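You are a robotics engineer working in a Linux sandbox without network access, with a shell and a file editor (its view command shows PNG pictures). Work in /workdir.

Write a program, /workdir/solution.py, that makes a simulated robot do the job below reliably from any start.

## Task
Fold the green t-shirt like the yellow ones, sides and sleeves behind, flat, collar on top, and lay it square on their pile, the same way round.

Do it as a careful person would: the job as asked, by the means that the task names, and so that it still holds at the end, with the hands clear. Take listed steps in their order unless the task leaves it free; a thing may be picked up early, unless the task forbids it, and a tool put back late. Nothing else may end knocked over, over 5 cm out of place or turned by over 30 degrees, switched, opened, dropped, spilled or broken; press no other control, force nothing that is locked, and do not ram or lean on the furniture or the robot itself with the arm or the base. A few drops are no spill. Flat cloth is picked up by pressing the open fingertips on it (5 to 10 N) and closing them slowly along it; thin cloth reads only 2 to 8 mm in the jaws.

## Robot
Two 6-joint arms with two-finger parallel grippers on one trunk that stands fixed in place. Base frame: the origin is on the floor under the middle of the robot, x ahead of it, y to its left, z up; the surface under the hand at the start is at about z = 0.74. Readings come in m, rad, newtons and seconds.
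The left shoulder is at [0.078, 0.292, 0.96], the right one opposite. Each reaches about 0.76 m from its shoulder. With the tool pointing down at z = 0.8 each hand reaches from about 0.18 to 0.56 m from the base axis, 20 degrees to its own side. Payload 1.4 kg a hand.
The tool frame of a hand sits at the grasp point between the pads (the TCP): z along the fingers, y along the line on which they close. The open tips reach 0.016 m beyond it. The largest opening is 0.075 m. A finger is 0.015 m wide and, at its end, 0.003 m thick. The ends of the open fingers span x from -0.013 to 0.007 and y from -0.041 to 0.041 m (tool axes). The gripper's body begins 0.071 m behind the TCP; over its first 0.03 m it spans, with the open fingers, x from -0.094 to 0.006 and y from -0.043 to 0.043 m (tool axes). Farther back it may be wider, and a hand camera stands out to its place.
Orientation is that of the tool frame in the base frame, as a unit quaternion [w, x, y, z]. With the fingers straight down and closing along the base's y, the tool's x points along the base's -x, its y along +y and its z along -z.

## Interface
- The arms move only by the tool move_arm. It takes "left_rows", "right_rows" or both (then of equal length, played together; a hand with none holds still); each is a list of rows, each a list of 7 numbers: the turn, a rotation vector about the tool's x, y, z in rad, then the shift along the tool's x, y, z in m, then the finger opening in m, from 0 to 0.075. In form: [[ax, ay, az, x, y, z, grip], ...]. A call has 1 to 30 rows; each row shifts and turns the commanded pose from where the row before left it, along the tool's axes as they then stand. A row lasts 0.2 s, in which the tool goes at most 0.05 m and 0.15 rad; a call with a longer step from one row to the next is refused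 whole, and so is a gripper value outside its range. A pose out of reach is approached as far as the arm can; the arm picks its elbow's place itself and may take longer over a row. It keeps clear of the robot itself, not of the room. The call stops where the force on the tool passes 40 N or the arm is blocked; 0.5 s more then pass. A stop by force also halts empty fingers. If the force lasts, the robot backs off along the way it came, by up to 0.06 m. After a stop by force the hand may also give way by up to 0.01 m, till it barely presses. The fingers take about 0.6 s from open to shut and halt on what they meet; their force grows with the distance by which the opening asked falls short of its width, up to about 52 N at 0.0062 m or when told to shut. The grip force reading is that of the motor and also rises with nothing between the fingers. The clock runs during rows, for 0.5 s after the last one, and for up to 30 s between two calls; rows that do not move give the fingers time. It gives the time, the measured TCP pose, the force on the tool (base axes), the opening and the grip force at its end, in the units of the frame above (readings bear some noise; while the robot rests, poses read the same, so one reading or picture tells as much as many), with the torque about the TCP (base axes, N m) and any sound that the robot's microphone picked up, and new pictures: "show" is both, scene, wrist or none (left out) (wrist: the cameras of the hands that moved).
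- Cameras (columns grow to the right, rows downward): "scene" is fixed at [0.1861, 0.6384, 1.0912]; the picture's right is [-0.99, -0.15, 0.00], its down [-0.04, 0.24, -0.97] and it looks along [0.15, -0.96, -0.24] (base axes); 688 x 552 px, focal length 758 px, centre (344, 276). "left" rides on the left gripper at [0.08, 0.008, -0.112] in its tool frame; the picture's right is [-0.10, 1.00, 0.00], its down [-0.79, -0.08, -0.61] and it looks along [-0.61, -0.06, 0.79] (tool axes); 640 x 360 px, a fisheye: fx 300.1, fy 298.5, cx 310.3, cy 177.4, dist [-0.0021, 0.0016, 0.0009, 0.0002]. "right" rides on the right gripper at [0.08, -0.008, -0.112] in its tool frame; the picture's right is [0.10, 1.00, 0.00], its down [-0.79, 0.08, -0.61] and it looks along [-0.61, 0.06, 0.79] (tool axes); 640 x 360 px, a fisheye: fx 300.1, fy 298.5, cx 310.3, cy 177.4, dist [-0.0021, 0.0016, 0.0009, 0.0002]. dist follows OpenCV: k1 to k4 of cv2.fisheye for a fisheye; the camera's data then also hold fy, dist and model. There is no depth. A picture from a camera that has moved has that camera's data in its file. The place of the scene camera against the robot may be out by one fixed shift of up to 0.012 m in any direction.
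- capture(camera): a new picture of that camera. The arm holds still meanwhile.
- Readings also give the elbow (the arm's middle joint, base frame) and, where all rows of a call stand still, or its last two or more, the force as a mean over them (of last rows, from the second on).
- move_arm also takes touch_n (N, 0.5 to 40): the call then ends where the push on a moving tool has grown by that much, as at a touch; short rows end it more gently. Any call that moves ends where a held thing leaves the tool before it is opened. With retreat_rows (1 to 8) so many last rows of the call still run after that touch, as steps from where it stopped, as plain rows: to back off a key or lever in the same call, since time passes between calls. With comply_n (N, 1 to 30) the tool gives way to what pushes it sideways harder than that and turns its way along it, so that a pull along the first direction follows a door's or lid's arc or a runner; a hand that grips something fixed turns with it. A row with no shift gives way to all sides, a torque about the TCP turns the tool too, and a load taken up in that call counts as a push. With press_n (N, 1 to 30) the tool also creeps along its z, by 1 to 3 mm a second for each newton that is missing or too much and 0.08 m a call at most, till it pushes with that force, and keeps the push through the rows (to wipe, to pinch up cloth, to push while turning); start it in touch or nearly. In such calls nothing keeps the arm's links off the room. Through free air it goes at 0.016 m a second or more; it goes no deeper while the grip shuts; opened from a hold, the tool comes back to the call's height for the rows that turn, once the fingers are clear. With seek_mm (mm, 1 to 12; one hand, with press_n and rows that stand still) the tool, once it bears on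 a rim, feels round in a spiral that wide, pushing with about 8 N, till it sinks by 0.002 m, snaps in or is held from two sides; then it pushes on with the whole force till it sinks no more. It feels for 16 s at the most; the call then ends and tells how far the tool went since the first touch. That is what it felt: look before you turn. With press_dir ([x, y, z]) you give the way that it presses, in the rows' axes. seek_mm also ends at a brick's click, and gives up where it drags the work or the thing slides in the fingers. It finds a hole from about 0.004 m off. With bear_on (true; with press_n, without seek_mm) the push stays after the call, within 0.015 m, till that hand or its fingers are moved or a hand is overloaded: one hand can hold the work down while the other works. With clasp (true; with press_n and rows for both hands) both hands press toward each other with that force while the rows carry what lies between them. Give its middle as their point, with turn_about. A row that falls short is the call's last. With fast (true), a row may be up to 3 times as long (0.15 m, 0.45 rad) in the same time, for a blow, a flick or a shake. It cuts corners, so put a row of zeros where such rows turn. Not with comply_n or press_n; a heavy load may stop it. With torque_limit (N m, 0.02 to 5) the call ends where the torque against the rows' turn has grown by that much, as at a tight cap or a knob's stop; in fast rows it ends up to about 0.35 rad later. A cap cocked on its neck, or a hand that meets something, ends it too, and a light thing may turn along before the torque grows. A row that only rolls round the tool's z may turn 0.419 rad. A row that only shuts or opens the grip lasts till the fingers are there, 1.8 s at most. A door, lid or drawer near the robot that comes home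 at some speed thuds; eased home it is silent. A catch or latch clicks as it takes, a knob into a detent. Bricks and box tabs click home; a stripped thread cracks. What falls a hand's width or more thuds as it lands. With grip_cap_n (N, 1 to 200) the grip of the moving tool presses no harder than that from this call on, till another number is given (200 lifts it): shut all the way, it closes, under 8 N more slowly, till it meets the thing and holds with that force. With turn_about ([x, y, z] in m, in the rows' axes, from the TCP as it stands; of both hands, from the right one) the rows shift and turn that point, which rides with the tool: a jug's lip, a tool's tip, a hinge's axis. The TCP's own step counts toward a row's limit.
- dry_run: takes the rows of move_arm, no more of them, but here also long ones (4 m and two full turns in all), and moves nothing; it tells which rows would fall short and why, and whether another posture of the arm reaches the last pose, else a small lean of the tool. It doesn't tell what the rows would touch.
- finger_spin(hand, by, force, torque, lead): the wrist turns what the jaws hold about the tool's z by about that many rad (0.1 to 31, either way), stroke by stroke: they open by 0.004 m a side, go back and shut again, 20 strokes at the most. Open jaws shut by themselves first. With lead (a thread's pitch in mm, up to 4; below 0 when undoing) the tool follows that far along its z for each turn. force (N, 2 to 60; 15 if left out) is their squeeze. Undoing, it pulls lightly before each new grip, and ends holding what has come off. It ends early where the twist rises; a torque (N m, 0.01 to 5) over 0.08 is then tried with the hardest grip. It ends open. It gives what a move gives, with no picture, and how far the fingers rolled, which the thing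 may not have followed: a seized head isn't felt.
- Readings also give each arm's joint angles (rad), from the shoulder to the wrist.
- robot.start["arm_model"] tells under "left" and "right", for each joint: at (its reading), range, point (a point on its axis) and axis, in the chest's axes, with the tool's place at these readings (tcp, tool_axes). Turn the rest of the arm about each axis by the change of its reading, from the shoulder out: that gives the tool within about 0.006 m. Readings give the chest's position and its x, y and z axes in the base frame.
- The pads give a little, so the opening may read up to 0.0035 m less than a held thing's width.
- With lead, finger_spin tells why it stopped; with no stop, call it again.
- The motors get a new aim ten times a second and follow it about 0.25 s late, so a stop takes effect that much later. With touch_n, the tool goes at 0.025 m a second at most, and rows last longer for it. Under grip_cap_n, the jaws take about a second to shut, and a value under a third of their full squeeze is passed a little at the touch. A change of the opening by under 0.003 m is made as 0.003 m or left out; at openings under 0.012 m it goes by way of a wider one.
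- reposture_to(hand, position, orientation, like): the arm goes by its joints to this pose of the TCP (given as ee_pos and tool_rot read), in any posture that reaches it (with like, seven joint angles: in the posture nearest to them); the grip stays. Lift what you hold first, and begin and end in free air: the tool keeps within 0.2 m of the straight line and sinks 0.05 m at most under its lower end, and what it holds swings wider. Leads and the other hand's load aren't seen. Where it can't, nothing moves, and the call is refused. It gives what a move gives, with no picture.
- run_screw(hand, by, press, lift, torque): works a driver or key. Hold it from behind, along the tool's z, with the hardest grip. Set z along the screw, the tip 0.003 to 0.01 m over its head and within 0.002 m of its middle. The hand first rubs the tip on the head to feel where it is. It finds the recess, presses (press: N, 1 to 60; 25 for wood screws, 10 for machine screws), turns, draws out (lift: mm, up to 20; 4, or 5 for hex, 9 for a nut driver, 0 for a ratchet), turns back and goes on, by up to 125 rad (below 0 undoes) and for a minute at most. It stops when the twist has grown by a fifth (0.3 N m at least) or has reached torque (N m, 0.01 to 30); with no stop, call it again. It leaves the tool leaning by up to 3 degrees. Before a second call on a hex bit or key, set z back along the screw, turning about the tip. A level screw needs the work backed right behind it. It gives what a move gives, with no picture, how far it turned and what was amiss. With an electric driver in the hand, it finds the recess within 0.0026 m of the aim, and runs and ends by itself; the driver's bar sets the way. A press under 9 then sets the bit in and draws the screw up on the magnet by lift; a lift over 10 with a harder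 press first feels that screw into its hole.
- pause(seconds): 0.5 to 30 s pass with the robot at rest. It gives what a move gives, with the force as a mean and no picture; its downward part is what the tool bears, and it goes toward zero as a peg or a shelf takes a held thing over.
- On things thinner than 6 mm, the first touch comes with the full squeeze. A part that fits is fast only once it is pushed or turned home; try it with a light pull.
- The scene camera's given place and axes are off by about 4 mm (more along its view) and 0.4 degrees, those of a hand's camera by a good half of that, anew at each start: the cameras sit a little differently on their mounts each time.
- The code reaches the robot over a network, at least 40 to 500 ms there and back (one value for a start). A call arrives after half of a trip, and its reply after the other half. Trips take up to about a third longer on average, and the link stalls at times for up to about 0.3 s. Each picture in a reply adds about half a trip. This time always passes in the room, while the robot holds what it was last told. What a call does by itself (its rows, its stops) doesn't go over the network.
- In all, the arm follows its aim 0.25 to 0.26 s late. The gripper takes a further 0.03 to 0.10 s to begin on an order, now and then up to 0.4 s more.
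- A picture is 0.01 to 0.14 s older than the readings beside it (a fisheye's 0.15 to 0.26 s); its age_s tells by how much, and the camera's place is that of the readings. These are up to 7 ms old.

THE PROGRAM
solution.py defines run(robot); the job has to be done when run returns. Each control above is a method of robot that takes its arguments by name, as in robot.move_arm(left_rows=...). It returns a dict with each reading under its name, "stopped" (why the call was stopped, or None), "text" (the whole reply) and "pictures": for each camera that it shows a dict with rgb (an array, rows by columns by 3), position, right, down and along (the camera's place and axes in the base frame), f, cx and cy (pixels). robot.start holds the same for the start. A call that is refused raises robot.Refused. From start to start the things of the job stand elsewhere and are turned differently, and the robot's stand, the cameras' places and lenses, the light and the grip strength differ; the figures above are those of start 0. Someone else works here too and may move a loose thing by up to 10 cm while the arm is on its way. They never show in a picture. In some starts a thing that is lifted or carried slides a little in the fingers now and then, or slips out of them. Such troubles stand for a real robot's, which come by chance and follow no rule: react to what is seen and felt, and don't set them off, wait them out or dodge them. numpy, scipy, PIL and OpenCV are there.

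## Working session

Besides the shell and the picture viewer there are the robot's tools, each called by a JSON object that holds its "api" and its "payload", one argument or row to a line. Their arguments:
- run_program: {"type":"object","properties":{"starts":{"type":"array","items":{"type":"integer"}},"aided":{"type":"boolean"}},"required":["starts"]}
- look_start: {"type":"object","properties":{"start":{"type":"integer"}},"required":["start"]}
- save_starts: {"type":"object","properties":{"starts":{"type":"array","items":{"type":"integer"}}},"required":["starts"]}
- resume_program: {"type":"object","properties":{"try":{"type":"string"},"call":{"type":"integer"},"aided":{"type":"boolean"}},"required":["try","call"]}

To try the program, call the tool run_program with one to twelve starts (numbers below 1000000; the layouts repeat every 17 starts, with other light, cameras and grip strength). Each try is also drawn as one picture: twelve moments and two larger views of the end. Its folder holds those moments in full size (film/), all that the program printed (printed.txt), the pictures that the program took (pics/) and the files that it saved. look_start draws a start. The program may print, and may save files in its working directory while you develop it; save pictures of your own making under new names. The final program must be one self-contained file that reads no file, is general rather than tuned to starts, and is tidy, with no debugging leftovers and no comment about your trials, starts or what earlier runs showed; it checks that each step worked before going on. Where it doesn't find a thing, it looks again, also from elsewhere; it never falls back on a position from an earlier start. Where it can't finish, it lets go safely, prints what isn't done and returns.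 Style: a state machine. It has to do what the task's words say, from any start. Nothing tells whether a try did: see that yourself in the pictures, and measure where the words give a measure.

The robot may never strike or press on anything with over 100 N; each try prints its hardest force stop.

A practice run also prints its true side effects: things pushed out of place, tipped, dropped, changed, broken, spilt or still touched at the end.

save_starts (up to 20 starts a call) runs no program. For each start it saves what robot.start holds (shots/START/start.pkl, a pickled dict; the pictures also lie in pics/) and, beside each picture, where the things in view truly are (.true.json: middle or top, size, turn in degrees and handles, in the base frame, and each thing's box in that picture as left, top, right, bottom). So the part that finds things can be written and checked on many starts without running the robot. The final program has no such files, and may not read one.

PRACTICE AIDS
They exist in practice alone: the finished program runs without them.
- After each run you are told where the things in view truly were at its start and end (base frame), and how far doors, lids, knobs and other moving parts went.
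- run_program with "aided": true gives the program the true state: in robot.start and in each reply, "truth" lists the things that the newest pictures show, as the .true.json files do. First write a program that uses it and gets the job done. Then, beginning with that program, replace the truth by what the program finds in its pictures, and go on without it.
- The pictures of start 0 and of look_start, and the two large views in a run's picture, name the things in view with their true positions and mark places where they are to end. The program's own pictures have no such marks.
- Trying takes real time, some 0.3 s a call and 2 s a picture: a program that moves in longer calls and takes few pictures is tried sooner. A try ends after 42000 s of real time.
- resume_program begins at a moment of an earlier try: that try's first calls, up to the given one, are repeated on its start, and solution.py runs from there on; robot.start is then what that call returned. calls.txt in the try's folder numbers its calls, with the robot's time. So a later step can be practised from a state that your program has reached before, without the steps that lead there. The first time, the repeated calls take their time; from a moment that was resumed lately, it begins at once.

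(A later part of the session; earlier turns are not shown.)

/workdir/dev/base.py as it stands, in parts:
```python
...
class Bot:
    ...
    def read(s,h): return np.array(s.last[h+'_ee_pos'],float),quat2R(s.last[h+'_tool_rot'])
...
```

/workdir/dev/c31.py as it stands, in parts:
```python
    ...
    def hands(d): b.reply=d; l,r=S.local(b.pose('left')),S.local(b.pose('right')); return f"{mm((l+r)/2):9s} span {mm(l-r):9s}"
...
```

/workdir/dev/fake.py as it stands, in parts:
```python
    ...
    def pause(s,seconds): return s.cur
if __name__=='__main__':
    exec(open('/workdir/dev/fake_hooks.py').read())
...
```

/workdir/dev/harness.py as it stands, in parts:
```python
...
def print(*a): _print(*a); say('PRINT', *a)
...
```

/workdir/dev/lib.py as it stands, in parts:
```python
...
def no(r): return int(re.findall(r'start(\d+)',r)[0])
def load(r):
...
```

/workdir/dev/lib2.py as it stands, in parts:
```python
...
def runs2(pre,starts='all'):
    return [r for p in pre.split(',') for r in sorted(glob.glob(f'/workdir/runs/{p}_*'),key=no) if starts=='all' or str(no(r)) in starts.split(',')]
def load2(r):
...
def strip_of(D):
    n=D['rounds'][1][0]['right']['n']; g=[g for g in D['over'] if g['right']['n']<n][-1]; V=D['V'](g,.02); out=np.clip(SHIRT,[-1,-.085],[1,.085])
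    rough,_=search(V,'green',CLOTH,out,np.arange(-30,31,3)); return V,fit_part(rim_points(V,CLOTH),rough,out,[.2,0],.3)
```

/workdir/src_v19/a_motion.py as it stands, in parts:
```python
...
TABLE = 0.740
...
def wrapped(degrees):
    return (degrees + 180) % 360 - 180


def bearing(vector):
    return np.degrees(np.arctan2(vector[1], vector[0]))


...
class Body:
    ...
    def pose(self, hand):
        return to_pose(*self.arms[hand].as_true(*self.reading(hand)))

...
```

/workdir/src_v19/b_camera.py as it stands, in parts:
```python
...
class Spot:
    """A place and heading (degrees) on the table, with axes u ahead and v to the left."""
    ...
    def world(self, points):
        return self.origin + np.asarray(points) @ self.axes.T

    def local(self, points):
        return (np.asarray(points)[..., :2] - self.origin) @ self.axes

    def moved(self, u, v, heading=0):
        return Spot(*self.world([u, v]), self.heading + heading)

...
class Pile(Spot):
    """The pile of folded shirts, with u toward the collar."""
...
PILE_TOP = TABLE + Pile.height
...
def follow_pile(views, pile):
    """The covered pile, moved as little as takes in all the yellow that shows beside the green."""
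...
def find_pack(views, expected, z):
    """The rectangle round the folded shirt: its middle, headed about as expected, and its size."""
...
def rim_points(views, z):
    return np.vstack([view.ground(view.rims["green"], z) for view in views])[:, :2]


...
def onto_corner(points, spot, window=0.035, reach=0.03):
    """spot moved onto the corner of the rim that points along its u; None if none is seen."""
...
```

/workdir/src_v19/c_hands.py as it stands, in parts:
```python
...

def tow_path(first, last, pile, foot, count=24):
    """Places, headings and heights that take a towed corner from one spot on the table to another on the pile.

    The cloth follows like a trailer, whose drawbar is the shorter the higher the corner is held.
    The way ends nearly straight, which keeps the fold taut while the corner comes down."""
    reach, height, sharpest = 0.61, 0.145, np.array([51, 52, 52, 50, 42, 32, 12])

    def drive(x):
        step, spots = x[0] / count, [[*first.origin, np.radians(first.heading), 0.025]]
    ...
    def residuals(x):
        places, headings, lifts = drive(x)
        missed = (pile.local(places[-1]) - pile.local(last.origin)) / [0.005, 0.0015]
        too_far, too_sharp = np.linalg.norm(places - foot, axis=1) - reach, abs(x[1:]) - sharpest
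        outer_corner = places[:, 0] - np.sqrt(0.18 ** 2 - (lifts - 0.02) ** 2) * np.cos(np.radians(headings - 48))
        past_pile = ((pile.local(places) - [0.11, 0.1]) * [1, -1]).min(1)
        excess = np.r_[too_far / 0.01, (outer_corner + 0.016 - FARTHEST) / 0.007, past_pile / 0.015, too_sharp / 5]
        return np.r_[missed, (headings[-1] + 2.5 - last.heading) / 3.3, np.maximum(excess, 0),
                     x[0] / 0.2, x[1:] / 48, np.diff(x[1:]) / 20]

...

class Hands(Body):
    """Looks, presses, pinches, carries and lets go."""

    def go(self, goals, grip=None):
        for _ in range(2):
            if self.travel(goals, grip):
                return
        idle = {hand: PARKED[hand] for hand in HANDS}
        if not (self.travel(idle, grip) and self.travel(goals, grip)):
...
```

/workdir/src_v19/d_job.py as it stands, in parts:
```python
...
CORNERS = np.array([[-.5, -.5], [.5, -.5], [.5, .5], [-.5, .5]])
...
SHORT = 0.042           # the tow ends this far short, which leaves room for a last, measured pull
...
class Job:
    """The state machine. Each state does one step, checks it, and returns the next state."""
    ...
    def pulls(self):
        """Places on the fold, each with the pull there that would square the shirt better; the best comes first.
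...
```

View /workdir/dev/v.png

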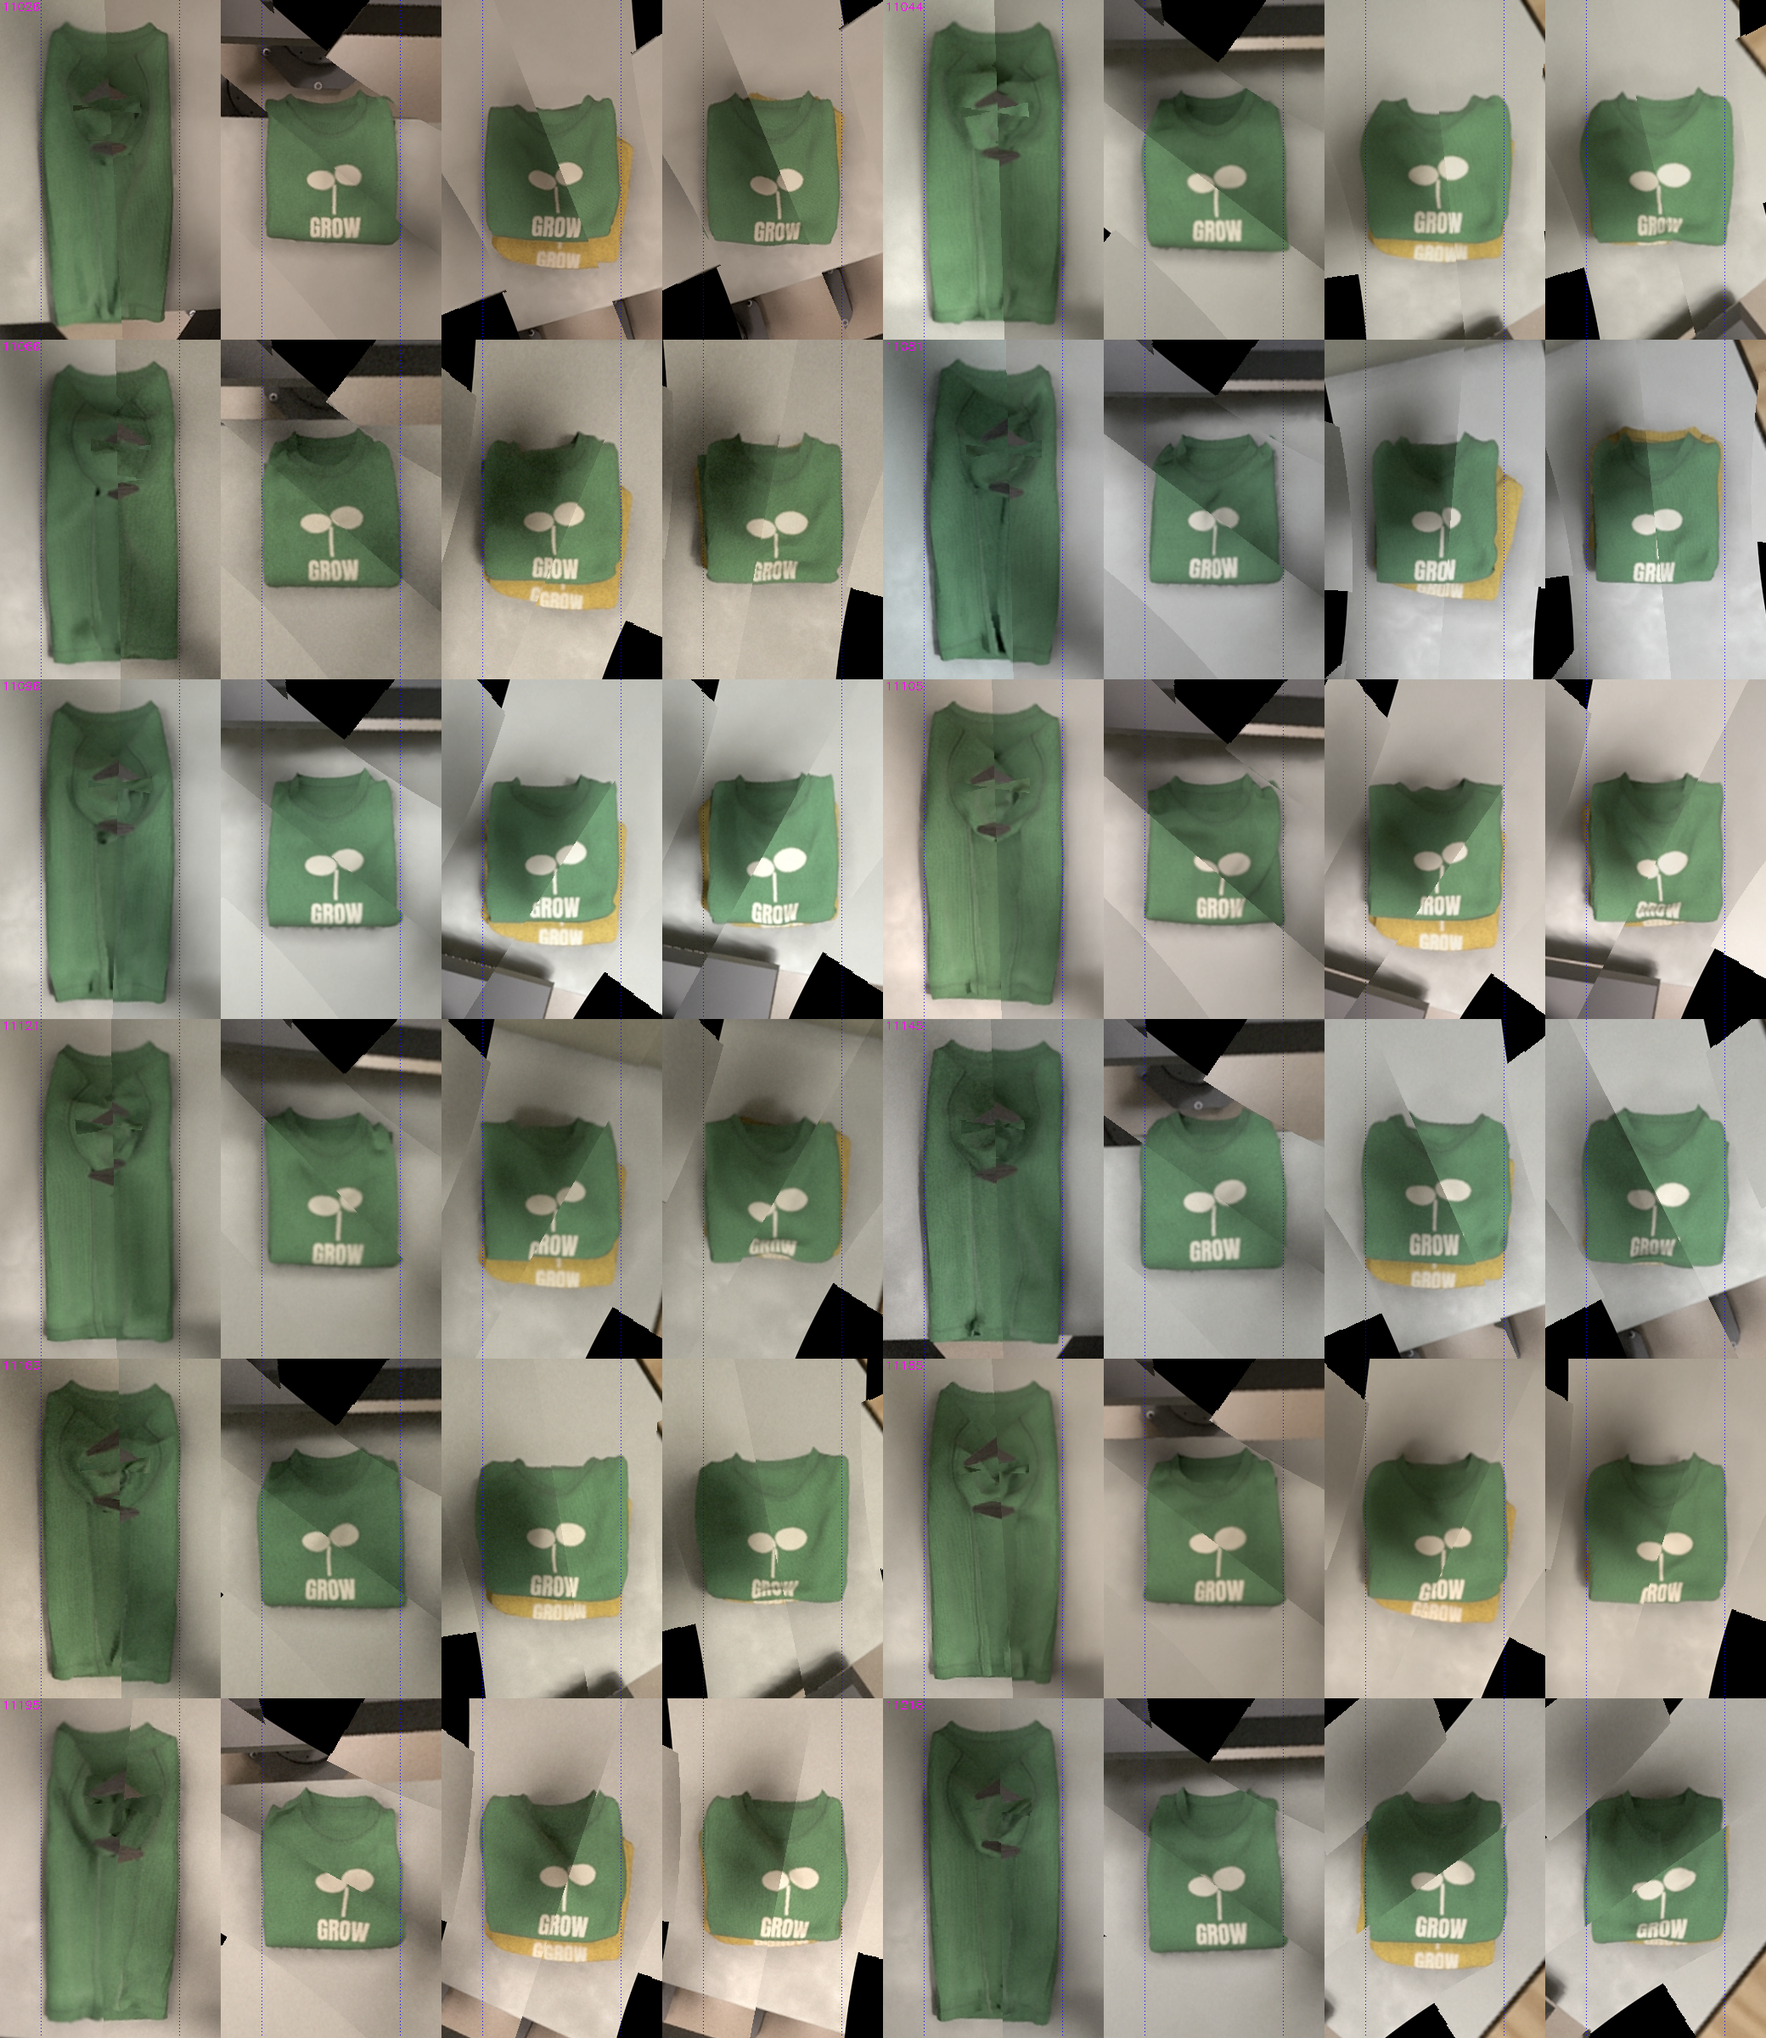

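```bash
cd /workdir/dev && cat lib.py | head -20; cat > c47.py <<'E'
# per try: pack before the tow, pile, landing, result after first pull -> land.pkl
from lib2 import *
out=pickle.load(open('land.pkl','rb')) if os.path.exists('land.pkl') else {}
T=lambda S:[*S.origin,S.heading]
for r in runs2(sys.argv[1],sys.argv[2]):
    if r in out: continue
    D=load2(r); V,S=strip_of(D); Q=D['pile']; rec=dict(pile=T(Q),foot=D['b'].arms['right'].foot,after=[])
    for j,pair in enumerate(D['rounds'][2:]):
        W=D['V'](pair[0],.075)+D['V'](pair[1],.075)
        if j==0:
            K,size=find_pack(W,S.moved(.08,0,180),TABLE+.01); C=onto_corner(rim_points(W,TABLE+.01),K.moved(*-size/2,-135),.04,.06); rec.update(pack=T(K),size=size,corner=T(C))
        else:
            K,size=find_pack(W,Q,PILE_TOP+.01); Q=follow_pile(W,Q); rec['after'].append((T(K),size,T(Q)))
    out[r]=rec
pickle.dump(out,open('land.pkl','wb'))
E
OMP_NUM_THREADS=1 timeout 570 python c47.py 032,033,034 all
cat > c48.py <<'E'
from lib2 import *
L=pickle.load(open('land.pkl','rb')); rows=[]
for r,d in sorted(L.items(),key=lambda a:no(a[0])%17):
    pile,pack,corner=Pile(*d['pile']),Spot(*d['pack']),Spot(*d['corner']); start=corner.pose(-.016,-.008,0)
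    held=pack.local(start[:2]-.01*corner.axes[:,0]); turning=wrapped(pile.heading-pack.heading+90)-90
    first=Spot(*start[:2],pack.heading+bearing(held)); last=Spot(*pile.world(held+[SHORT,0]),first.heading+turning)
    P,H,Z=tow_path(first,last,pile,d['foot']); towed=Spot(*P[-1],H[-1]); K=towed.moved(-np.linalg.norm(held),0,-bearing(held))
    pl=np.r_[pile.local(K.origin)*1000,wrapped(K.heading-pile.heading)]; A,size,_=d['after'][0]; A=Spot(*A); ob=np.r_[pile.local(A.origin)*1000,wrapped(A.heading-pile.heading)]
    steer=wrapped(np.degrees(np.arctan2(*np.diff(P,axis=0).T[::-1]))-H[1:])
    print('L%2d'%(no(r)%17),no(r),'turn %4.0f len %3.0f'%(turning,1000*np.linalg.norm(np.diff(P,axis=0),axis=1).sum()),'miss',(1000*(pile.local(P[-1])-pile.local(last.origin))).round(),'plan',pl.round(),'obs',ob.round(),'diff',(ob-pl).round(),'held',(held*1000).round(),'steer',steer[[12,18,21,23]].round())
    rows.append(np.r_[pl,ob,turning])
R=np.array(rows); print(R.mean(0).round(1),R.std(0).round(1)); d=R[:,3:6]-R[:,:3]; print('diff',d.mean(0).round(1),d.std(0).round(1)); print(np.corrcoef(np.c_[d,R[:,[2,6]]].T).round(2))
E
OMP_NUM_THREADS=1 python c48.py
```

```text
import sys,glob,re,pickle,os
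exec(open('/workdir/src/a_motion.py').read()); exec(open('/workdir/src/b_camera.py').read())
np.set_printoptions(precision=3,suppress=True,linewidth=170)
def runs(pre,starts='all'):
    R=sorted(glob.glob(f'/workdir/runs/{pre}_*'),key=no); return [r for r in R if (starts=='all' or str(no(r)) in starts.split(',')) and os.path.exists(r+'/log.pkl')]
def no(r): return int(re.findall(r'start(\d+)',r)[0])
def load(r):
    L=pickle.load(open(r+'/log.pkl','rb'))
    for d in L: d['tag']=d['tag'].replace('.set_pack','')
    class R: start=L[0]
    b=Body(R)
    if len(L[-1]['error']['left'])==6:
        if not os.path.exists(r+'/cal.pkl'):
            S=[d for d in L if d['tag']=='survey1.views']; assert find_shirt([view(b,d,h) for d in [L[0],S[0],S[3]] for h in HANDS])
            pickle.dump({h:b.arms[h].error for h in HANDS},open(r+'/cal.pkl','wb'))
        L[-1]['error']=pickle.load(open(r+'/cal.pkl','rb'))
    for h in HANDS: b.arms[h].error=L[-1]['error'][h]
    return L,b
def view(b,d,h,err=None):
    b.reply=dTraceback (most recent call last):
  File "/workdir/dev/c48.py", line 6, in <module>
    first=Spot(*start[:2],pack.heading+bearing(held)); last=Spot(*pile.world(held+[SHORT,0]),first.heading+turning)
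                                                                                   ^^^^^
NameError: name 'SHORT' is not defined. Did you mean: 'SHIRT'?
```

```bash
cd /workdir/dev && sed -i "s#^from lib2 import \*#from lib2 import *\nfor f in ('c_hands','d_job'): exec(open(f'/workdir/{os.environ.get(\"SRC\",\"src\")}/{f}.py').read())#" c48.py && OMP_NUM_THREADS=1 python c48.py
```

```text
L 0 10608 turn -176 len 770 miss [-0.  0.] plan [41.  1.  1.] obs [24. 19.  9.] diff [-17.  18.   8.] held [-77. -67.] steer [-41. -16. -12. -11.]
L 1 10626 turn -177 len 803 miss [-0.  0.] plan [40.  2.  1.] obs [27. 11.  6.] diff [-13.   9.   5.] held [-87. -65.] steer [-37. -13. -10. -11.]
L 2 10644 turn -180 len 808 miss [-1.  0.] plan [40.  2.  1.] obs [30.  5.  5.] diff [-10.   3.   4.] held [-88. -65.] steer [-37. -15. -12. -12.]
L 3 10662 turn -173 len 752 miss [-3.  0.] plan [36.  3.  2.] obs [29. 10.  2.] diff [-8.  7. -0.] held [-81. -62.] steer [-27. -23. -19. -14.]
L 3 10985 turn -177 len 760 miss [-3.  0.] plan [36.  3.  2.] obs [31. -5. -3.] diff [-5. -8. -5.] held [-80. -63.] steer [-27. -24. -19. -14.]
L 3 11121 turn -174 len 759 miss [-3.  0.] plan [37.  3.  2.] obs [29.  5.  4.] diff [-7.  2.  2.] held [-82. -63.] steer [-27. -23. -18. -14.]
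L 4 10680 turn -165 len 695 miss [-1.  0.] plan [40.  2.  1.] obs [23.  9. 10.] diff [-17.   7.   9.] held [-83. -63.] steer [-44. -14. -10. -11.]
L 4 10952 turn -168 len 702 miss [-0.  0.] plan [42. -0. -0.] obs [29.  2.  4.] diff [-13.   2.   4.] held [-82. -70.] steer [-48. -13.  -7.  -8.]
L 4 11105 turn -171 len 703 miss [-1.  0.] plan [42.  0. -0.] obs [31. 11.  4.] diff [-11.  11.   4.] held [-79. -65.] steer [-47. -14.  -9. -11.]
L 5 10698 turn -153 len 704 miss [-0.  0.] plan [41.  1.  1.] obs [24.  5.  4.] diff [-17.   3.   3.] held [-88. -69.] steer [-36. -11. -10. -11.]
L 6 10716 turn -191 len 820 miss [-1.  0.] plan [39.  3.  2.] obs [22. -3.  4.] diff [-17.  -6.   2.] held [-86. -65.] steer [-37. -19. -14. -12.]
L 7 10819 turn -154 len 587 miss [-1.  0.] plan [41.  0.  0.] obs [28.  2.  3.] diff [-12.   2.   3.] held [-88. -68.] steer [-47. -18. -13. -12.]
L 8 10735 turn -183 len 823 miss [-1.  0.] plan [39.  3.  2.] obs [26. 15.  9.] diff [-12.  12.   7.] held [-85. -67.] steer [-33. -21. -16. -13.]
L 9 10838 turn -162 len 580 miss [-2.  0.] plan [39.  1.  1.] obs [25. 11.  5.] diff [-13.  10.   4.] held [-79. -65.] steer [-47. -24. -17. -13.]
L 9 11195 turn -157 len 559 miss [-1.  0.] plan [39.  2.  1.] obs [20. 14.  5.] diff [-19.  12.   4.] held [-82. -65.] steer [-47. -24. -17. -13.]
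L10 10754 turn -204 len 747 miss [-3. -0.] plan [35.  4.  3.] obs [24. 17.  3.] diff [-12.  14.   0.] held [-76. -70.] steer [-41. -33. -24. -16.]
L10 10924 turn -199 len 737 miss [-4. -0.] plan [34.  5.  4.] obs [26. 23.  4.] diff [-8. 18.  0.] held [-79. -65.] steer [-38. -33. -24. -17.]
L10 11009 turn -197 len 743 miss [-2.  0.] plan [37.  2.  2.] obs [16. 14.  5.] diff [-22.  11.   3.] held [-78. -78.] steer [-41. -31. -22. -14.]
L10 11026 turn -203 len 740 miss [-5. -0.] plan [32.  6.  5.] obs [24. 17.  6.] diff [-8. 10.  1.] held [-78. -58.] steer [-41. -35. -26. -18.]
L10 11145 turn -199 len 738 miss [-4. -0.] plan [34.  6.  4.] obs [24.  9.  4.] diff [-10.   4.  -0.] held [-83. -64.] steer [-41. -34. -25. -17.]
L11 10857 turn -218 len 904 miss [-3. -0.] plan [36.  4.  3.] obs [12. 13.  6.] diff [-24.   9.   4.] held [-90. -75.] steer [-23. -28. -23. -16.]
L11 11044 turn -215 len 896 miss [-3. -0.] plan [34.  5.  3.] obs [18. 11.  5.] diff [-16.   6.   1.] held [-88. -69.] steer [-22. -29. -24. -17.]
L11 11163 turn -215 len 894 miss [-4. -0.] plan [34.  5.  4.] obs [19. 11.  4.] diff [-15.   6.   0.] held [-86. -69.] steer [-23. -29. -24. -17.]
L12 10875 turn -172 len 747 miss [0. 0.] plan [41.  2.  1.] obs [39. -0. -2.] diff [-2. -2. -3.] held [-76. -56.] steer [-50. -14.  -6.  -8.]
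L12 11096 turn -168 len 682 miss [-0.  0.] plan [40.  2.  1.] obs [24.  7.  3.] diff [-16.   5.   2.] held [-84. -60.] steer [-48. -15.  -9. -11.]
L13 10893 turn -169 len 782 miss [-1.  0.] plan [40.  2.  1.] obs [31. 16.  9.] diff [-8. 14.  7.] held [-79. -64.] steer [-35. -17. -13. -12.]
L14 10775 turn -199 len 822 miss [-9. -0.] plan [19. 15. 11.] obs [10. 14.  8.] diff [-9. -0. -3.] held [-84. -62.] steer [-13. -32. -33. -27.]
L14 10809 turn -209 len 835 miss [-8. -0.] plan [21. 13. 10.] obs [18. 14.  7.] diff [-3.  0. -3.] held [-83. -66.] steer [-16. -31. -31. -26.]
L14 10945 turn -204 len 800 miss [-11.  -0.] plan [17. 16. 13.] obs [16. 21.  9.] diff [-1.  5. -4.] held [-80. -54.] steer [-14. -33. -34. -29.]
L14 11081 turn -204 len 809 miss [-10.  -0.] plan [19. 14. 12.] obs [10. 23. 12.] diff [-9.  9.  0.] held [-79. -58.] steer [-15. -33. -33. -28.]
L15 10793 turn -153 len 696 miss [-1.  0.] plan [41.  0.  0.] obs [37.  2. -5.] diff [-4.  2. -5.] held [-78. -62.] steer [-48.  -7.  -1.  -3.]
L15 10980 turn -139 len 658 miss [-1.  0.] plan [41. -0. -0.] obs [26.  3.  3.] diff [-15.   3.   3.] held [-87. -68.] steer [-40.  -7.  -7. -10.]
L15 11218 turn -142 len 662 miss [-1.  0.] plan [41.  0. -0.] obs [28. -2.  4.] diff [-13.  -2.   4.] held [-86. -65.] steer [-42.  -7.  -7. -10.]
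L16 10913 turn -183 len 816 miss [-3.  0.] plan [35.  4.  3.] obs [22.  7.  1.] diff [-13.   3.  -2.] held [-87. -74.] steer [-20. -25. -22. -15.]
L16 11066 turn -185 len 801 miss [-4.  0.] plan [32.  7.  5.] obs [26. 13.  6.] diff [-6.  6.  1.] held [-82. -62.] steer [-20. -26. -23. -17.]
L16 11185 turn -183 len 802 miss [-3.  0.] plan [33.  7.  5.] obs [19. 14.  8.] diff [-14.   8.   4.] held [-81. -64.] steer [-20. -26. -23. -16.]
[  35.8    4.1    3.    24.1    9.9    4.8 -181.2] [ 6.6  4.2  3.4  6.6  7.   3.4 20.7]
diff [-11.6   5.8   1.8] [5.3 5.8 3.5]
[[ 1.   -0.28 -0.61  0.43 -0.04]
 [-0.28  1.    0.51 -0.06 -0.19]
 [-0.61  0.51  1.   -0.51  0.31]
 [ 0.43 -0.06 -0.51  1.   -0.64]
 [-0.04 -0.19  0.31 -0.64  1.  ]]
```

```bash
cd /workdir/dev && cat > c49.py <<'E'
from lib2 import *
for f in ('c_hands','d_job'): exec(open(f'/workdir/{os.environ.get("SRC","src")}/{f}.py').read())
L=pickle.load(open('land.pkl','rb')); rows=[]
def model(pack,size,edge,pull):
    v=pack.local(edge.origin)[1]; hold=np.array([-.077,v-.015]); across=np.array([-hold[1],hold[0]]); p=pull@pack.axes
    F=np.linalg.solve(np.eye(2)+np.outer(across,across)/.06**2,p); return v,p,F,F@across/.06**2
for r,d in sorted(L.items(),key=lambda a:no(a[0])%17):
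    if len(d['after'])<2: continue
    j=Job.__new__(Job); j.hands=type('H',(),{})(); (A,size,Q),(B,size2,Q2)=d['after'][:2]; j.hands.pile=Q=Pile(*Q); j.pack=A=Spot(*A); j.size=size; B=Spot(*B)
    P=j.pulls()
    if not P: continue
    edge,pull=P[0]; v,p,F,ang=model(A,size,edge,pull)
    c0=A.moved(-size[0]/2+max(size[0]/2-.004,.092),0); K=c0.moved(*F,np.degrees(ang))
    f=lambda S:np.r_[Q.local(S.origin)*1000,wrapped(S.heading-Q.heading)]
    print('L%2d'%(no(r)%17),no(r),'land',f(A).round(),'hold %3.0f'%(v*1000),'pull',(p*1000).round(),'pred',f(K).round(),'obs',f(B).round(),'diff',(f(B)-f(K)).round(),'len',(size[0]*1000).round(),(size2[0]*1000).round())
    rows.append(np.r_[f(B)-f(K),f(A),v*1000,p*1000,size[0]*1000,size[1]*1000])
R=np.array(rows); print(R.mean(0).round(1),R.std(0).round(1)); print(np.corrcoef(R.T)[:3].round(2))
E
OMP_NUM_THREADS=1 python c49.py
```

```text
L 0 10608 land [27. 20.  9.] hold -40 pull [-40.  -2.] pred [-1.  1. -1.] obs [-2.  1. -1.] diff [-1. -0. -1.] len 182.0 185.0
L 1 10626 land [28. 12.  6.] hold -20 pull [-33.   2.] pred [ 0.  1. -1.] obs [ 4.  0. -3.] diff [ 3. -1. -1.] len 184.0 192.0
L 2 10644 land [33.  5.  5.] hold  -0 pull [-32.   4.] pred [-1. -0.  0.] obs [ 3.  2. -3.] diff [ 4.  2. -3.] len 191.0 189.0
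L 3 10662 land [38. 12.  3.] hold -10 pull [-46.  -6.] pred [ 1. -2. -1.] obs [ 2.  1. -1.] diff [ 1.  3. -1.] len 171.0 188.0
L 3 10985 land [36. -5. -3.] hold  30 pull [-35.   1.] pred [ 0.  2. -0.] obs [1. 7. 1.] diff [1. 5. 2.] len 187.0 186.0
L 3 11121 land [31.  5.  5.] hold  -0 pull [-36.   5.] pred [-0.  0. -0.] obs [-6.  7.  4.] diff [-6.  7.  4.] len 180.0 190.0
L 4 10680 land [25.  6. 10.] hold -20 pull [-30.  14.] pred [ 2.  1. -1.] obs [ 5. -1. -0.] diff [ 3. -2.  1.] len 186.0 192.0
L 4 10952 land [31. -1.  4.] hold  10 pull [-32.   8.] pred [ 0. -2. -1.] obs [3. 0. 1.] diff [3. 2. 1.] len 183.0 190.0
L 4 11105 land [31. 11.  4.] hold -10 pull [-37.   0.] pred [-0.  1. -1.] obs [ 0. -0. -3.] diff [ 0. -2. -2.] len 180.0 187.0
L 5 10698 land [25.  7.  4.] hold -10 pull [-25.   0.] pred [-2.  1.  1.] obs [ 1.  1. -2.] diff [ 3. -0. -2.] len 193.0 194.0
L 6 10716 land [27. -8.  3.] hold  30 pull [-24.  13.] pred [-1. -1. -0.] obs [6. 3. 3.] diff [7. 5. 4.] len 188.0 196.0
L 7 10819 land [34.  6.  3.] hold   0 pull [-33.  -1.] pred [-1.  0.  1.] obs [-6. -2. -3.] diff [-6. -2. -4.] len 189.0 188.0
L 8 10735 land [27. 18.  9.] hold -50 pull [-36.   2.] pred [ 1.  2. -2.] obs [-3.  4. -0.] diff [-4.  2.  1.] len 200.0 196.0
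L 9 10838 land [27. 10.  5.] hold -10 pull [-35.   1.] pred [-2.  1.  0.] obs [ 3.  0. -1.] diff [ 5. -1. -1.] len 178.0 183.0
L 9 11195 land [20. 15.  6.] hold -50 pull [-27.  -3.] pred [-1.  1. -1.] obs [ 3.  1. -3.] diff [ 4.  0. -2.] len 188.0 186.0
L10 10754 land [26. 14.  3.] hold -20 pull [-35.  -9.] pred [-0. -0.  0.] obs [4. 1. 2.] diff [5. 1. 1.] len 172.0 211.0
L10 10924 land [27. 20.  5.] hold -40 pull [-37.  -9.] pred [ 1.  1. -2.] obs [-2. -3. -2.] diff [-3. -3. -1.] len 176.0 185.0
L10 11009 land [17. 13.  5.] hold -40 pull [-26.  -6.] pred [-1. -0.  0.] obs [ 1. -2.  0.] diff [ 2. -2. -0.] len 178.0 196.0
L10 11026 land [25. 16.  6.] hold -30 pull [-35.  -5.] pred [-1. -0.  0.] obs [-13.   2.   4.] diff [-12.   2.   4.] len 177.0 191.0
L10 11145 land [28.  7.  4.] hold -10 pull [-28.   0.] pred [-0. -0. -0.] obs [-1. -4.  2.] diff [-0. -4.  2.] len 189.0 201.0
L11 10857 land [13. 12.  6.] hold -50 pull [-25.  -3.] pred [-2.  0.  0.] obs [-1. -1. -1.] diff [ 2. -1. -2.] len 181.0 190.0
L11 11044 land [18.  8.  5.] hold -20 pull [-22.   1.] pred [-2.  1.  0.] obs [-3. -1. -3.] diff [-1. -2. -3.] len 187.0 194.0
L11 11163 land [20.  8.  4.] hold -20 pull [-22.  -2.] pred [-1.  0.  0.] obs [-1.  3.  1.] diff [1. 2. 0.] len 186.0 190.0
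L12 10875 land [41. -1. -2.] hold  20 pull [-46.  -4.] pred [1. 0. 2.] obs [8. 3. 3.] diff [7. 3. 1.] len 173.0 184.0
L12 11096 land [25.  6.  3.] hold  -0 pull [-26.  -1.] pred [-1.  2.  1.] obs [ 3. -2. -2.] diff [ 4. -3. -3.] len 186.0 188.0
L13 10893 land [32. 17.  9.] hold -30 pull [-39.   1.] pred [-2.  0. -0.] obs [ 2.  1. -2.] diff [ 4.  1. -1.] len 193.0 189.0
L14 10775 land [13. 17.  7.] hold -60 pull [-29.  -3.] pred [-6.  2.  0.] obs [-9.  2.  0.] diff [-3.  1.  0.] len 188.0 192.0
L14 10809 land [19. 14.  7.] hold -40 pull [-30.  -2.] pred [-2.  0.  0.] obs [-4.  1. -0.] diff [-2.  1. -1.] len 183.0 189.0
L14 10945 land [16. 21.  9.] hold -60 pull [-35.  -4.] pred [-6.  1.  0.] obs [-11.   3.   1.] diff [-5.  2.  1.] len 186.0 190.0
L14 11081 land [10. 23. 12.] hold -60 pull [-39.   2.] pred [-13.   5.   0.] obs [-26.   2.   1.] diff [-13.  -3.   1.] len 189.0 188.0
L15 10793 land [41.  5. -5.] hold  10 pull [-45. -18.] pred [ 2. -0.  2.] obs [ 7. -6. -1.] diff [ 5. -6. -3.] len 170.0 186.0
L15 10980 land [30.  5.  3.] hold   0 pull [-27.   3.] pred [-0.  2. -1.] obs [ 7. -0. -1.] diff [ 7. -2. -1.] len 193.0 198.0
L15 11218 land [34. -3.  3.] hold  20 pull [-29.  11.] pred [ 1.  0. -1.] obs [4. 4. 2.] diff [3. 4. 3.] len 193.0 191.0
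L16 10913 land [40. 15.  2.] hold -10 pull [-50.  -8.] pred [ 0.  1. -2.] obs [2. 9. 2.] diff [2. 8. 4.] len 169.0 190.0
L16 11066 land [28. 14.  6.] hold -30 pull [-33.  -0.] pred [ 1.  0. -1.] obs [-4. -3. -4.] diff [-5. -4. -3.] len 186.0 190.0
L16 11185 land [19. 14.  8.] hold -50 pull [-31.   2.] pred [-2.  1. -0.] obs [-6.  1. -0.] diff [-4. -0.  0.] len 188.0 186.0
[  0.3   0.3  -0.1  26.8  10.    4.9 -18.6 -33.1  -0.4 183.9 184.7] [ 4.8  3.1  2.2  7.9  7.3  3.4 25.2  6.8  6.1  7.3 10.7]
[[ 1.    0.05 -0.19  0.43 -0.56 -0.5   0.54  0.1   0.08 -0.1   0.27]
 [ 0.05  1.    0.68  0.28 -0.27 -0.11  0.28 -0.21  0.22 -0.09  0.11]
 [-0.19  0.68  1.    0.05 -0.13  0.05  0.12 -0.17  0.24 -0.13  0.06]]
```

```bash
cd /workdir/dev && cat > c50.py <<'E'
from lib2 import *
for f in ('c_hands','d_job'): exec(open(f'/workdir/src_v19/{f}.py').read())
L=pickle.load(open('land.pkl','rb'))
src=open('/workdir/src_v19/c_hands.py').read(); src=src[src.index('def tow_path'):src.index('class Hands')]
def variant(bar,wu,wv,hb,hs):
    s=src.replace("missed = (pile.local(places[-1]) - pile.local(last.origin)) / [0.005, 0.0015]",f"missed = (pile.local(Spot(*places[-1],headings[-1]).world([-{bar},0])) - pile.local(last.world([-{bar},0]))) / [{wu}, {wv}]").replace("+ 2.5 - last.heading) / 3.3",f"+ {hb} - last.heading) / {hs}")
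    g=dict(globals()); exec(s,g); return g['tow_path']
def plan(d,tp,goal):
    pile,pack,corner=Pile(*d['pile']),Spot(*d['pack']),Spot(*d['corner']); start=corner.pose(-.016,-.008,0)
    held=pack.local(start[:2]-.01*corner.axes[:,0]); turning=wrapped(pile.heading-pack.heading+90)-90
    first=Spot(*start[:2],pack.heading+bearing(held)); last=Spot(*pile.world(held+goal),first.heading+turning)
    P,H,Z=tp(first,last,pile,d['foot']); towed=Spot(*P[-1],H[-1]); K=towed.moved(-np.linalg.norm(held),0,-bearing(held))
    steer=wrapped(np.degrees(np.arctan2(*np.diff(P,axis=0).T[::-1]))-H[1:])
    oc=(P[:,0]-np.sqrt(.18**2-(Z-.02)**2)*np.cos(np.radians(H-48))).max()
    return np.r_[pile.local(K.origin)*1000,wrapped(K.heading-pile.heading)],steer,oc,np.linalg.norm(P-d['foot'],axis=1).max(),P,H
def final(land,rng):
    j=Job.__new__(Job); j.hands=type('H',(),{})(); j.hands.pile=Q=Pile(0,0,0); j.pack=A=Spot(land[0]/1000,land[1]/1000,land[2]); j.size=size=np.array([.185,.18]); P=j.pulls(); K=A; v=0
    if P:
        edge,pull=P[0]; v=A.local(edge.origin)[1]; hold=np.array([-.077,v-.015]); across=np.array([-hold[1],hold[0]]); F=np.linalg.solve(np.eye(2)+np.outer(across,across)/.06**2,pull@A.axes)
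        n=rng.normal(size=3)*[.004,.003,2.2]+[.002+.1*v,0,0]; K=A.moved(*F+n[:2],np.degrees(F@across/.06**2)+n[2])
    return abs(K.world(CORNERS*[.191,.179])-CORNERS*[.199,.18]).max()*1000
if __name__=='__main__':
    base=variant(0,.005,.0015,2.5,3.3); PL=np.array([plan(d,base,[.042,0])[0] for d in L.values()])
    OB=np.array([np.r_[Q.local(A.origin)*1000,wrapped(A.heading-Q.heading)] for d in L.values() for Q,A in [(Pile(*d['pile']),Spot(*d['after'][0][0]))]])
    X=np.c_[np.ones(len(PL)),PL[:,2]]; B=np.linalg.lstsq(X,OB-PL,rcond=None)[0]; RES=OB-PL-X@B; print(B.round(2),RES.std(0))
    one={}
    for r,d in L.items(): one.setdefault(no(r)%17,d)
    for args,goal in eval(sys.argv[1]):
        tp=variant(*args); rng=np.random.default_rng(0); txt=''; E=[]
        for l in sorted(one):
            pl,steer,oc,reach,_,_=plan(one[l],tp,goal); e=np.array([final(pl+[1,pl[2]]@B+res,rng) for res in RES]); E.append(e)
            if l in (0,3,10,11,14,15,16): txt+=f'\n   L{l} plan {pl.round()} steer {steer[[12,18,21,23]].round()} wall {oc:.3f} reach {reach:.3f} err {e.mean():.1f} max {e.max():.0f}'
        print(args,goal,'mean %.1f p97 %.1f'%(np.mean(E),np.percentile(E,97)),txt,flush=True)
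E
OMP_NUM_THREADS=1 timeout 570 python c50.py "[((0,.005,.0015,2.5,3.3),[.042,0]),((0,.005,.0015,2.5,3.3),[.042,-.01]),((.105,.005,.0015,2.5,3.3),[.042,-.008]),((.105,.005,.003,2.5,3.3),[.042,-.008]),((.14,.005,.003,2.5,3.3),[.044,-.008])]"
```

```text
[[-13.65   6.14   3.38]
 [  0.68  -0.1   -0.53]] [4.809 5.83  3.   ]
(0, 0.005, 0.0015, 2.5, 3.3) [0.042, 0] mean 11.2 p97 20.3 
   L0 plan [41.  1.  1.] steer [-41. -16. -12. -11.] wall 0.649 reach 0.599 err 10.6 max 19
   L3 plan [36.  3.  2.] steer [-27. -23. -19. -14.] wall 0.699 reach 0.576 err 10.9 max 18
   L10 plan [35.  4.  3.] steer [-41. -33. -24. -16.] wall 0.688 reach 0.611 err 10.8 max 16
   L11 plan [36.  4.  3.] steer [-23. -28. -23. -16.] wall 0.702 reach 0.558 err 11.5 max 19
   L14 plan [19. 15. 11.] steer [-13. -32. -33. -27.] wall 0.706 reach 0.577 err 17.0 max 40
   L15 plan [41.  0.  0.] steer [-48.  -7.  -1.  -3.] wall 0.597 reach 0.552 err 11.2 max 21
   L16 plan [35.  4.  3.] steer [-20. -25. -22. -15.] wall 0.702 reach 0.561 err 12.1 max 23
(0, 0.005, 0.0015, 2.5, 3.3) [0.042, -0.01] mean 11.6 p97 20.3 
   L0 plan [40. -8.  1.] steer [-41. -15. -11. -11.] wall 0.658 reach 0.608 err 11.1 max 19
   L3 plan [36. -6.  3.] steer [-27. -22. -18. -14.] wall 0.700 reach 0.578 err 11.2 max 22
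   L10 plan [35. -6.  3.] steer [-40. -32. -23. -15.] wall 0.689 reach 0.611 err 11.8 max 19
   L11 plan [35. -5.  3.] steer [-23. -27. -22. -16.] wall 0.702 reach 0.560 err 11.5 max 17
   L14 plan [21.  4. 10.] steer [-13. -31. -32. -26.] wall 0.706 reach 0.577 err 13.0 max 31
   L15 plan [40. -9.  1.] steer [-48.  -6.  -2.  -5.] wall 0.597 reach 0.553 err 12.3 max 23
   L16 plan [36. -6.  3.] steer [-19. -24. -21. -15.] wall 0.702 reach 0.561 err 11.6 max 22
(0.105, 0.005, 0.0015, 2.5, 3.3) [0.042, -0.008] mean 11.6 p97 19.6 
   L0 plan [41. -8. -0.] steer [-41. -15. -11. -12.] wall 0.661 reach 0.610 err 11.2 max 19
   L3 plan [38. -8.  2.] steer [-26. -23. -20. -15.] wall 0.701 reach 0.575 err 11.0 max 24
   L10 plan [38. -8.  2.] steer [-40. -32. -23. -16.] wall 0.692 reach 0.611 err 12.3 max 19
   L11 plan [39. -8.  2.] steer [-23. -27. -23. -17.] wall 0.702 reach 0.560 err 11.7 max 17
   L14 plan [31. -8.  9.] steer [-12. -30. -33. -29.] wall 0.709 reach 0.582 err 12.4 max 22
   L15 plan [41. -8. -1.] steer [-48.  -6.  -3.  -8.] wall 0.598 reach 0.553 err 12.1 max 22
   L16 plan [38. -8.  2.] steer [-19. -24. -22. -16.] wall 0.702 reach 0.563 err 11.5 max 22
(0.105, 0.005, 0.003, 2.5, 3.3) [0.042, -0.008] mean 11.5 p97 19.8 
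   L0 plan [41. -7. -0.] steer [-41. -15. -11. -12.] wall 0.661 reach 0.609 err 10.8 max 19
   L3 plan [38. -7.  2.] steer [-26. -23. -20. -15.] wall 0.701 reach 0.575 err 11.0 max 24
   L10 plan [38. -8.  2.] steer [-40. -32. -23. -16.] wall 0.692 reach 0.611 err 12.3 max 19
   L11 plan [39. -8.  2.] steer [-23. -27. -23. -17.] wall 0.702 reach 0.560 err 11.6 max 17
   L14 plan [31. -9.  9.] steer [-12. -30. -33. -29.] wall 0.709 reach 0.582 err 12.4 max 22
   L15 plan [41. -7. -1.] steer [-48.  -6.  -3.  -8.] wall 0.598 reach 0.553 err 12.4 max 23
   L16 plan [38. -8.  2.] steer [-19. -24. -22. -16.] wall 0.702 reach 0.563 err 11.5 max 22
(0.14, 0.005, 0.003, 2.5, 3.3) [0.044, -0.008] mean 11.5 p97 20.3 
   L0 plan [41. -7. -0.] steer [-36. -19. -15. -13.] wall 0.626 reach 0.571 err 11.0 max 19
   L3 plan [40. -8.  1.] steer [-26. -23. -20. -16.] wall 0.701 reach 0.573 err 11.3 max 25
   L10 plan [40. -9.  2.] steer [-39. -32. -23. -17.] wall 0.694 reach 0.611 err 12.8 max 21
   L11 plan [41. -8.  2.] steer [-22. -27. -23. -17.] wall 0.702 reach 0.559 err 11.6 max 18
   L14 plan [ 35. -14.   9.] steer [-12. -30. -33. -30.] wall 0.710 reach 0.583 err 12.6 max 21
   L15 plan [42. -6. -2.] steer [-48.  -7.  -4.  -8.] wall 0.598 reach 0.553 err 11.9 max 23
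   L16 plan [40. -8.  2.] steer [-19. -24. -22. -17.] wall 0.702 reach 0.565 err 11.8 max 23
```

```bash
cd /workdir/dev && OMP_NUM_THREADS=1 timeout 570 python c50.py "[((.105,.007,.003,2.5,3.3),[.043,-.005]),((.105,.007,.003,2.5,4),[.043,-.005]),((.12,.007,.003,2.5,4),[.043,-.004]),((.12,.006,.003,3,4.5),[.043,-.004])]"
```

```text
[[-13.65   6.14   3.38]
 [  0.68  -0.1   -0.53]] [4.809 5.83  3.   ]
(0.105, 0.007, 0.003, 2.5, 3.3) [0.043, -0.005] mean 11.2 p97 19.1 
   L0 plan [42. -4. -0.] steer [-41. -16. -12. -12.] wall 0.658 reach 0.606 err 10.9 max 17
   L3 plan [36. -5.  1.] steer [-27. -23. -19. -15.] wall 0.701 reach 0.576 err 10.8 max 23
   L10 plan [36. -5.  2.] steer [-40. -32. -23. -16.] wall 0.691 reach 0.611 err 11.7 max 19
   L11 plan [37. -5.  2.] steer [-23. -28. -23. -16.] wall 0.702 reach 0.559 err 11.7 max 18
   L14 plan [24. -6.  8.] steer [-13. -31. -32. -27.] wall 0.708 reach 0.579 err 12.0 max 26
   L15 plan [41. -4. -1.] steer [-48.  -7.  -3.  -7.] wall 0.597 reach 0.553 err 12.0 max 23
   L16 plan [36. -5.  2.] steer [-19. -24. -22. -16.] wall 0.702 reach 0.562 err 11.6 max 21
(0.105, 0.007, 0.003, 2.5, 4) [0.043, -0.005] mean 11.2 p97 19.3 
   L0 plan [42. -4.  0.] steer [-41. -16. -11. -11.] wall 0.655 reach 0.604 err 10.8 max 18
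   L3 plan [37. -5.  3.] steer [-27. -22. -19. -14.] wall 0.700 reach 0.576 err 11.1 max 22
   L10 plan [37. -5.  3.] steer [-40. -32. -23. -16.] wall 0.689 reach 0.611 err 12.0 max 19
   L11 plan [37. -4.  3.] steer [-23. -27. -22. -16.] wall 0.702 reach 0.560 err 11.5 max 18
   L14 plan [26. -6. 12.] steer [-13. -30. -31. -26.] wall 0.707 reach 0.578 err 12.3 max 23
   L15 plan [41. -4. -0.] steer [-48.  -7.  -2.  -6.] wall 0.597 reach 0.553 err 11.6 max 23
   L16 plan [37. -5.  3.] steer [-19. -24. -21. -15.] wall 0.702 reach 0.561 err 11.6 max 20
(0.12, 0.007, 0.003, 2.5, 4) [0.043, -0.004] mean 11.2 p97 19.4 
   L0 plan [42. -3.  0.] steer [-41. -16. -12. -11.] wall 0.655 reach 0.604 err 10.6 max 18
   L3 plan [37. -4.  2.] steer [-27. -23. -19. -14.] wall 0.700 reach 0.576 err 10.8 max 23
   L10 plan [37. -5.  3.] steer [-40. -32. -23. -16.] wall 0.690 reach 0.611 err 11.8 max 19
   L11 plan [37. -4.  3.] steer [-23. -27. -22. -16.] wall 0.702 reach 0.560 err 11.4 max 18
   L14 plan [28. -8. 12.] steer [-13. -30. -31. -26.] wall 0.708 reach 0.579 err 12.3 max 22
   L15 plan [41. -3. -1.] steer [-48.  -7.  -3.  -6.] wall 0.597 reach 0.553 err 11.9 max 22
   L16 plan [37. -4.  3.] steer [-19. -24. -22. -15.] wall 0.702 reach 0.562 err 11.7 max 21
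(0.12, 0.006, 0.003, 3, 4.5) [0.043, -0.004] mean 11.2 p97 19.6 
   L0 plan [42. -3.  0.] steer [-41. -16. -12. -11.] wall 0.655 reach 0.603 err 10.5 max 18
   L3 plan [39. -4.  3.] steer [-27. -22. -19. -14.] wall 0.700 reach 0.576 err 10.8 max 23
   L10 plan [38. -5.  4.] steer [-40. -32. -23. -16.] wall 0.689 reach 0.611 err 11.9 max 19
   L11 plan [39. -4.  4.] steer [-23. -27. -22. -16.] wall 0.702 reach 0.560 err 11.5 max 17
   L14 plan [33. -8. 15.] steer [-13. -29. -30. -25.] wall 0.708 reach 0.579 err 12.7 max 22
   L15 plan [41. -3. -1.] steer [-48.  -7.  -3.  -6.] wall 0.597 reach 0.553 err 11.8 max 23
   L16 plan [39. -4.  3.] steer [-19. -24. -21. -15.] wall 0.702 reach 0.562 err 11.6 max 21
```

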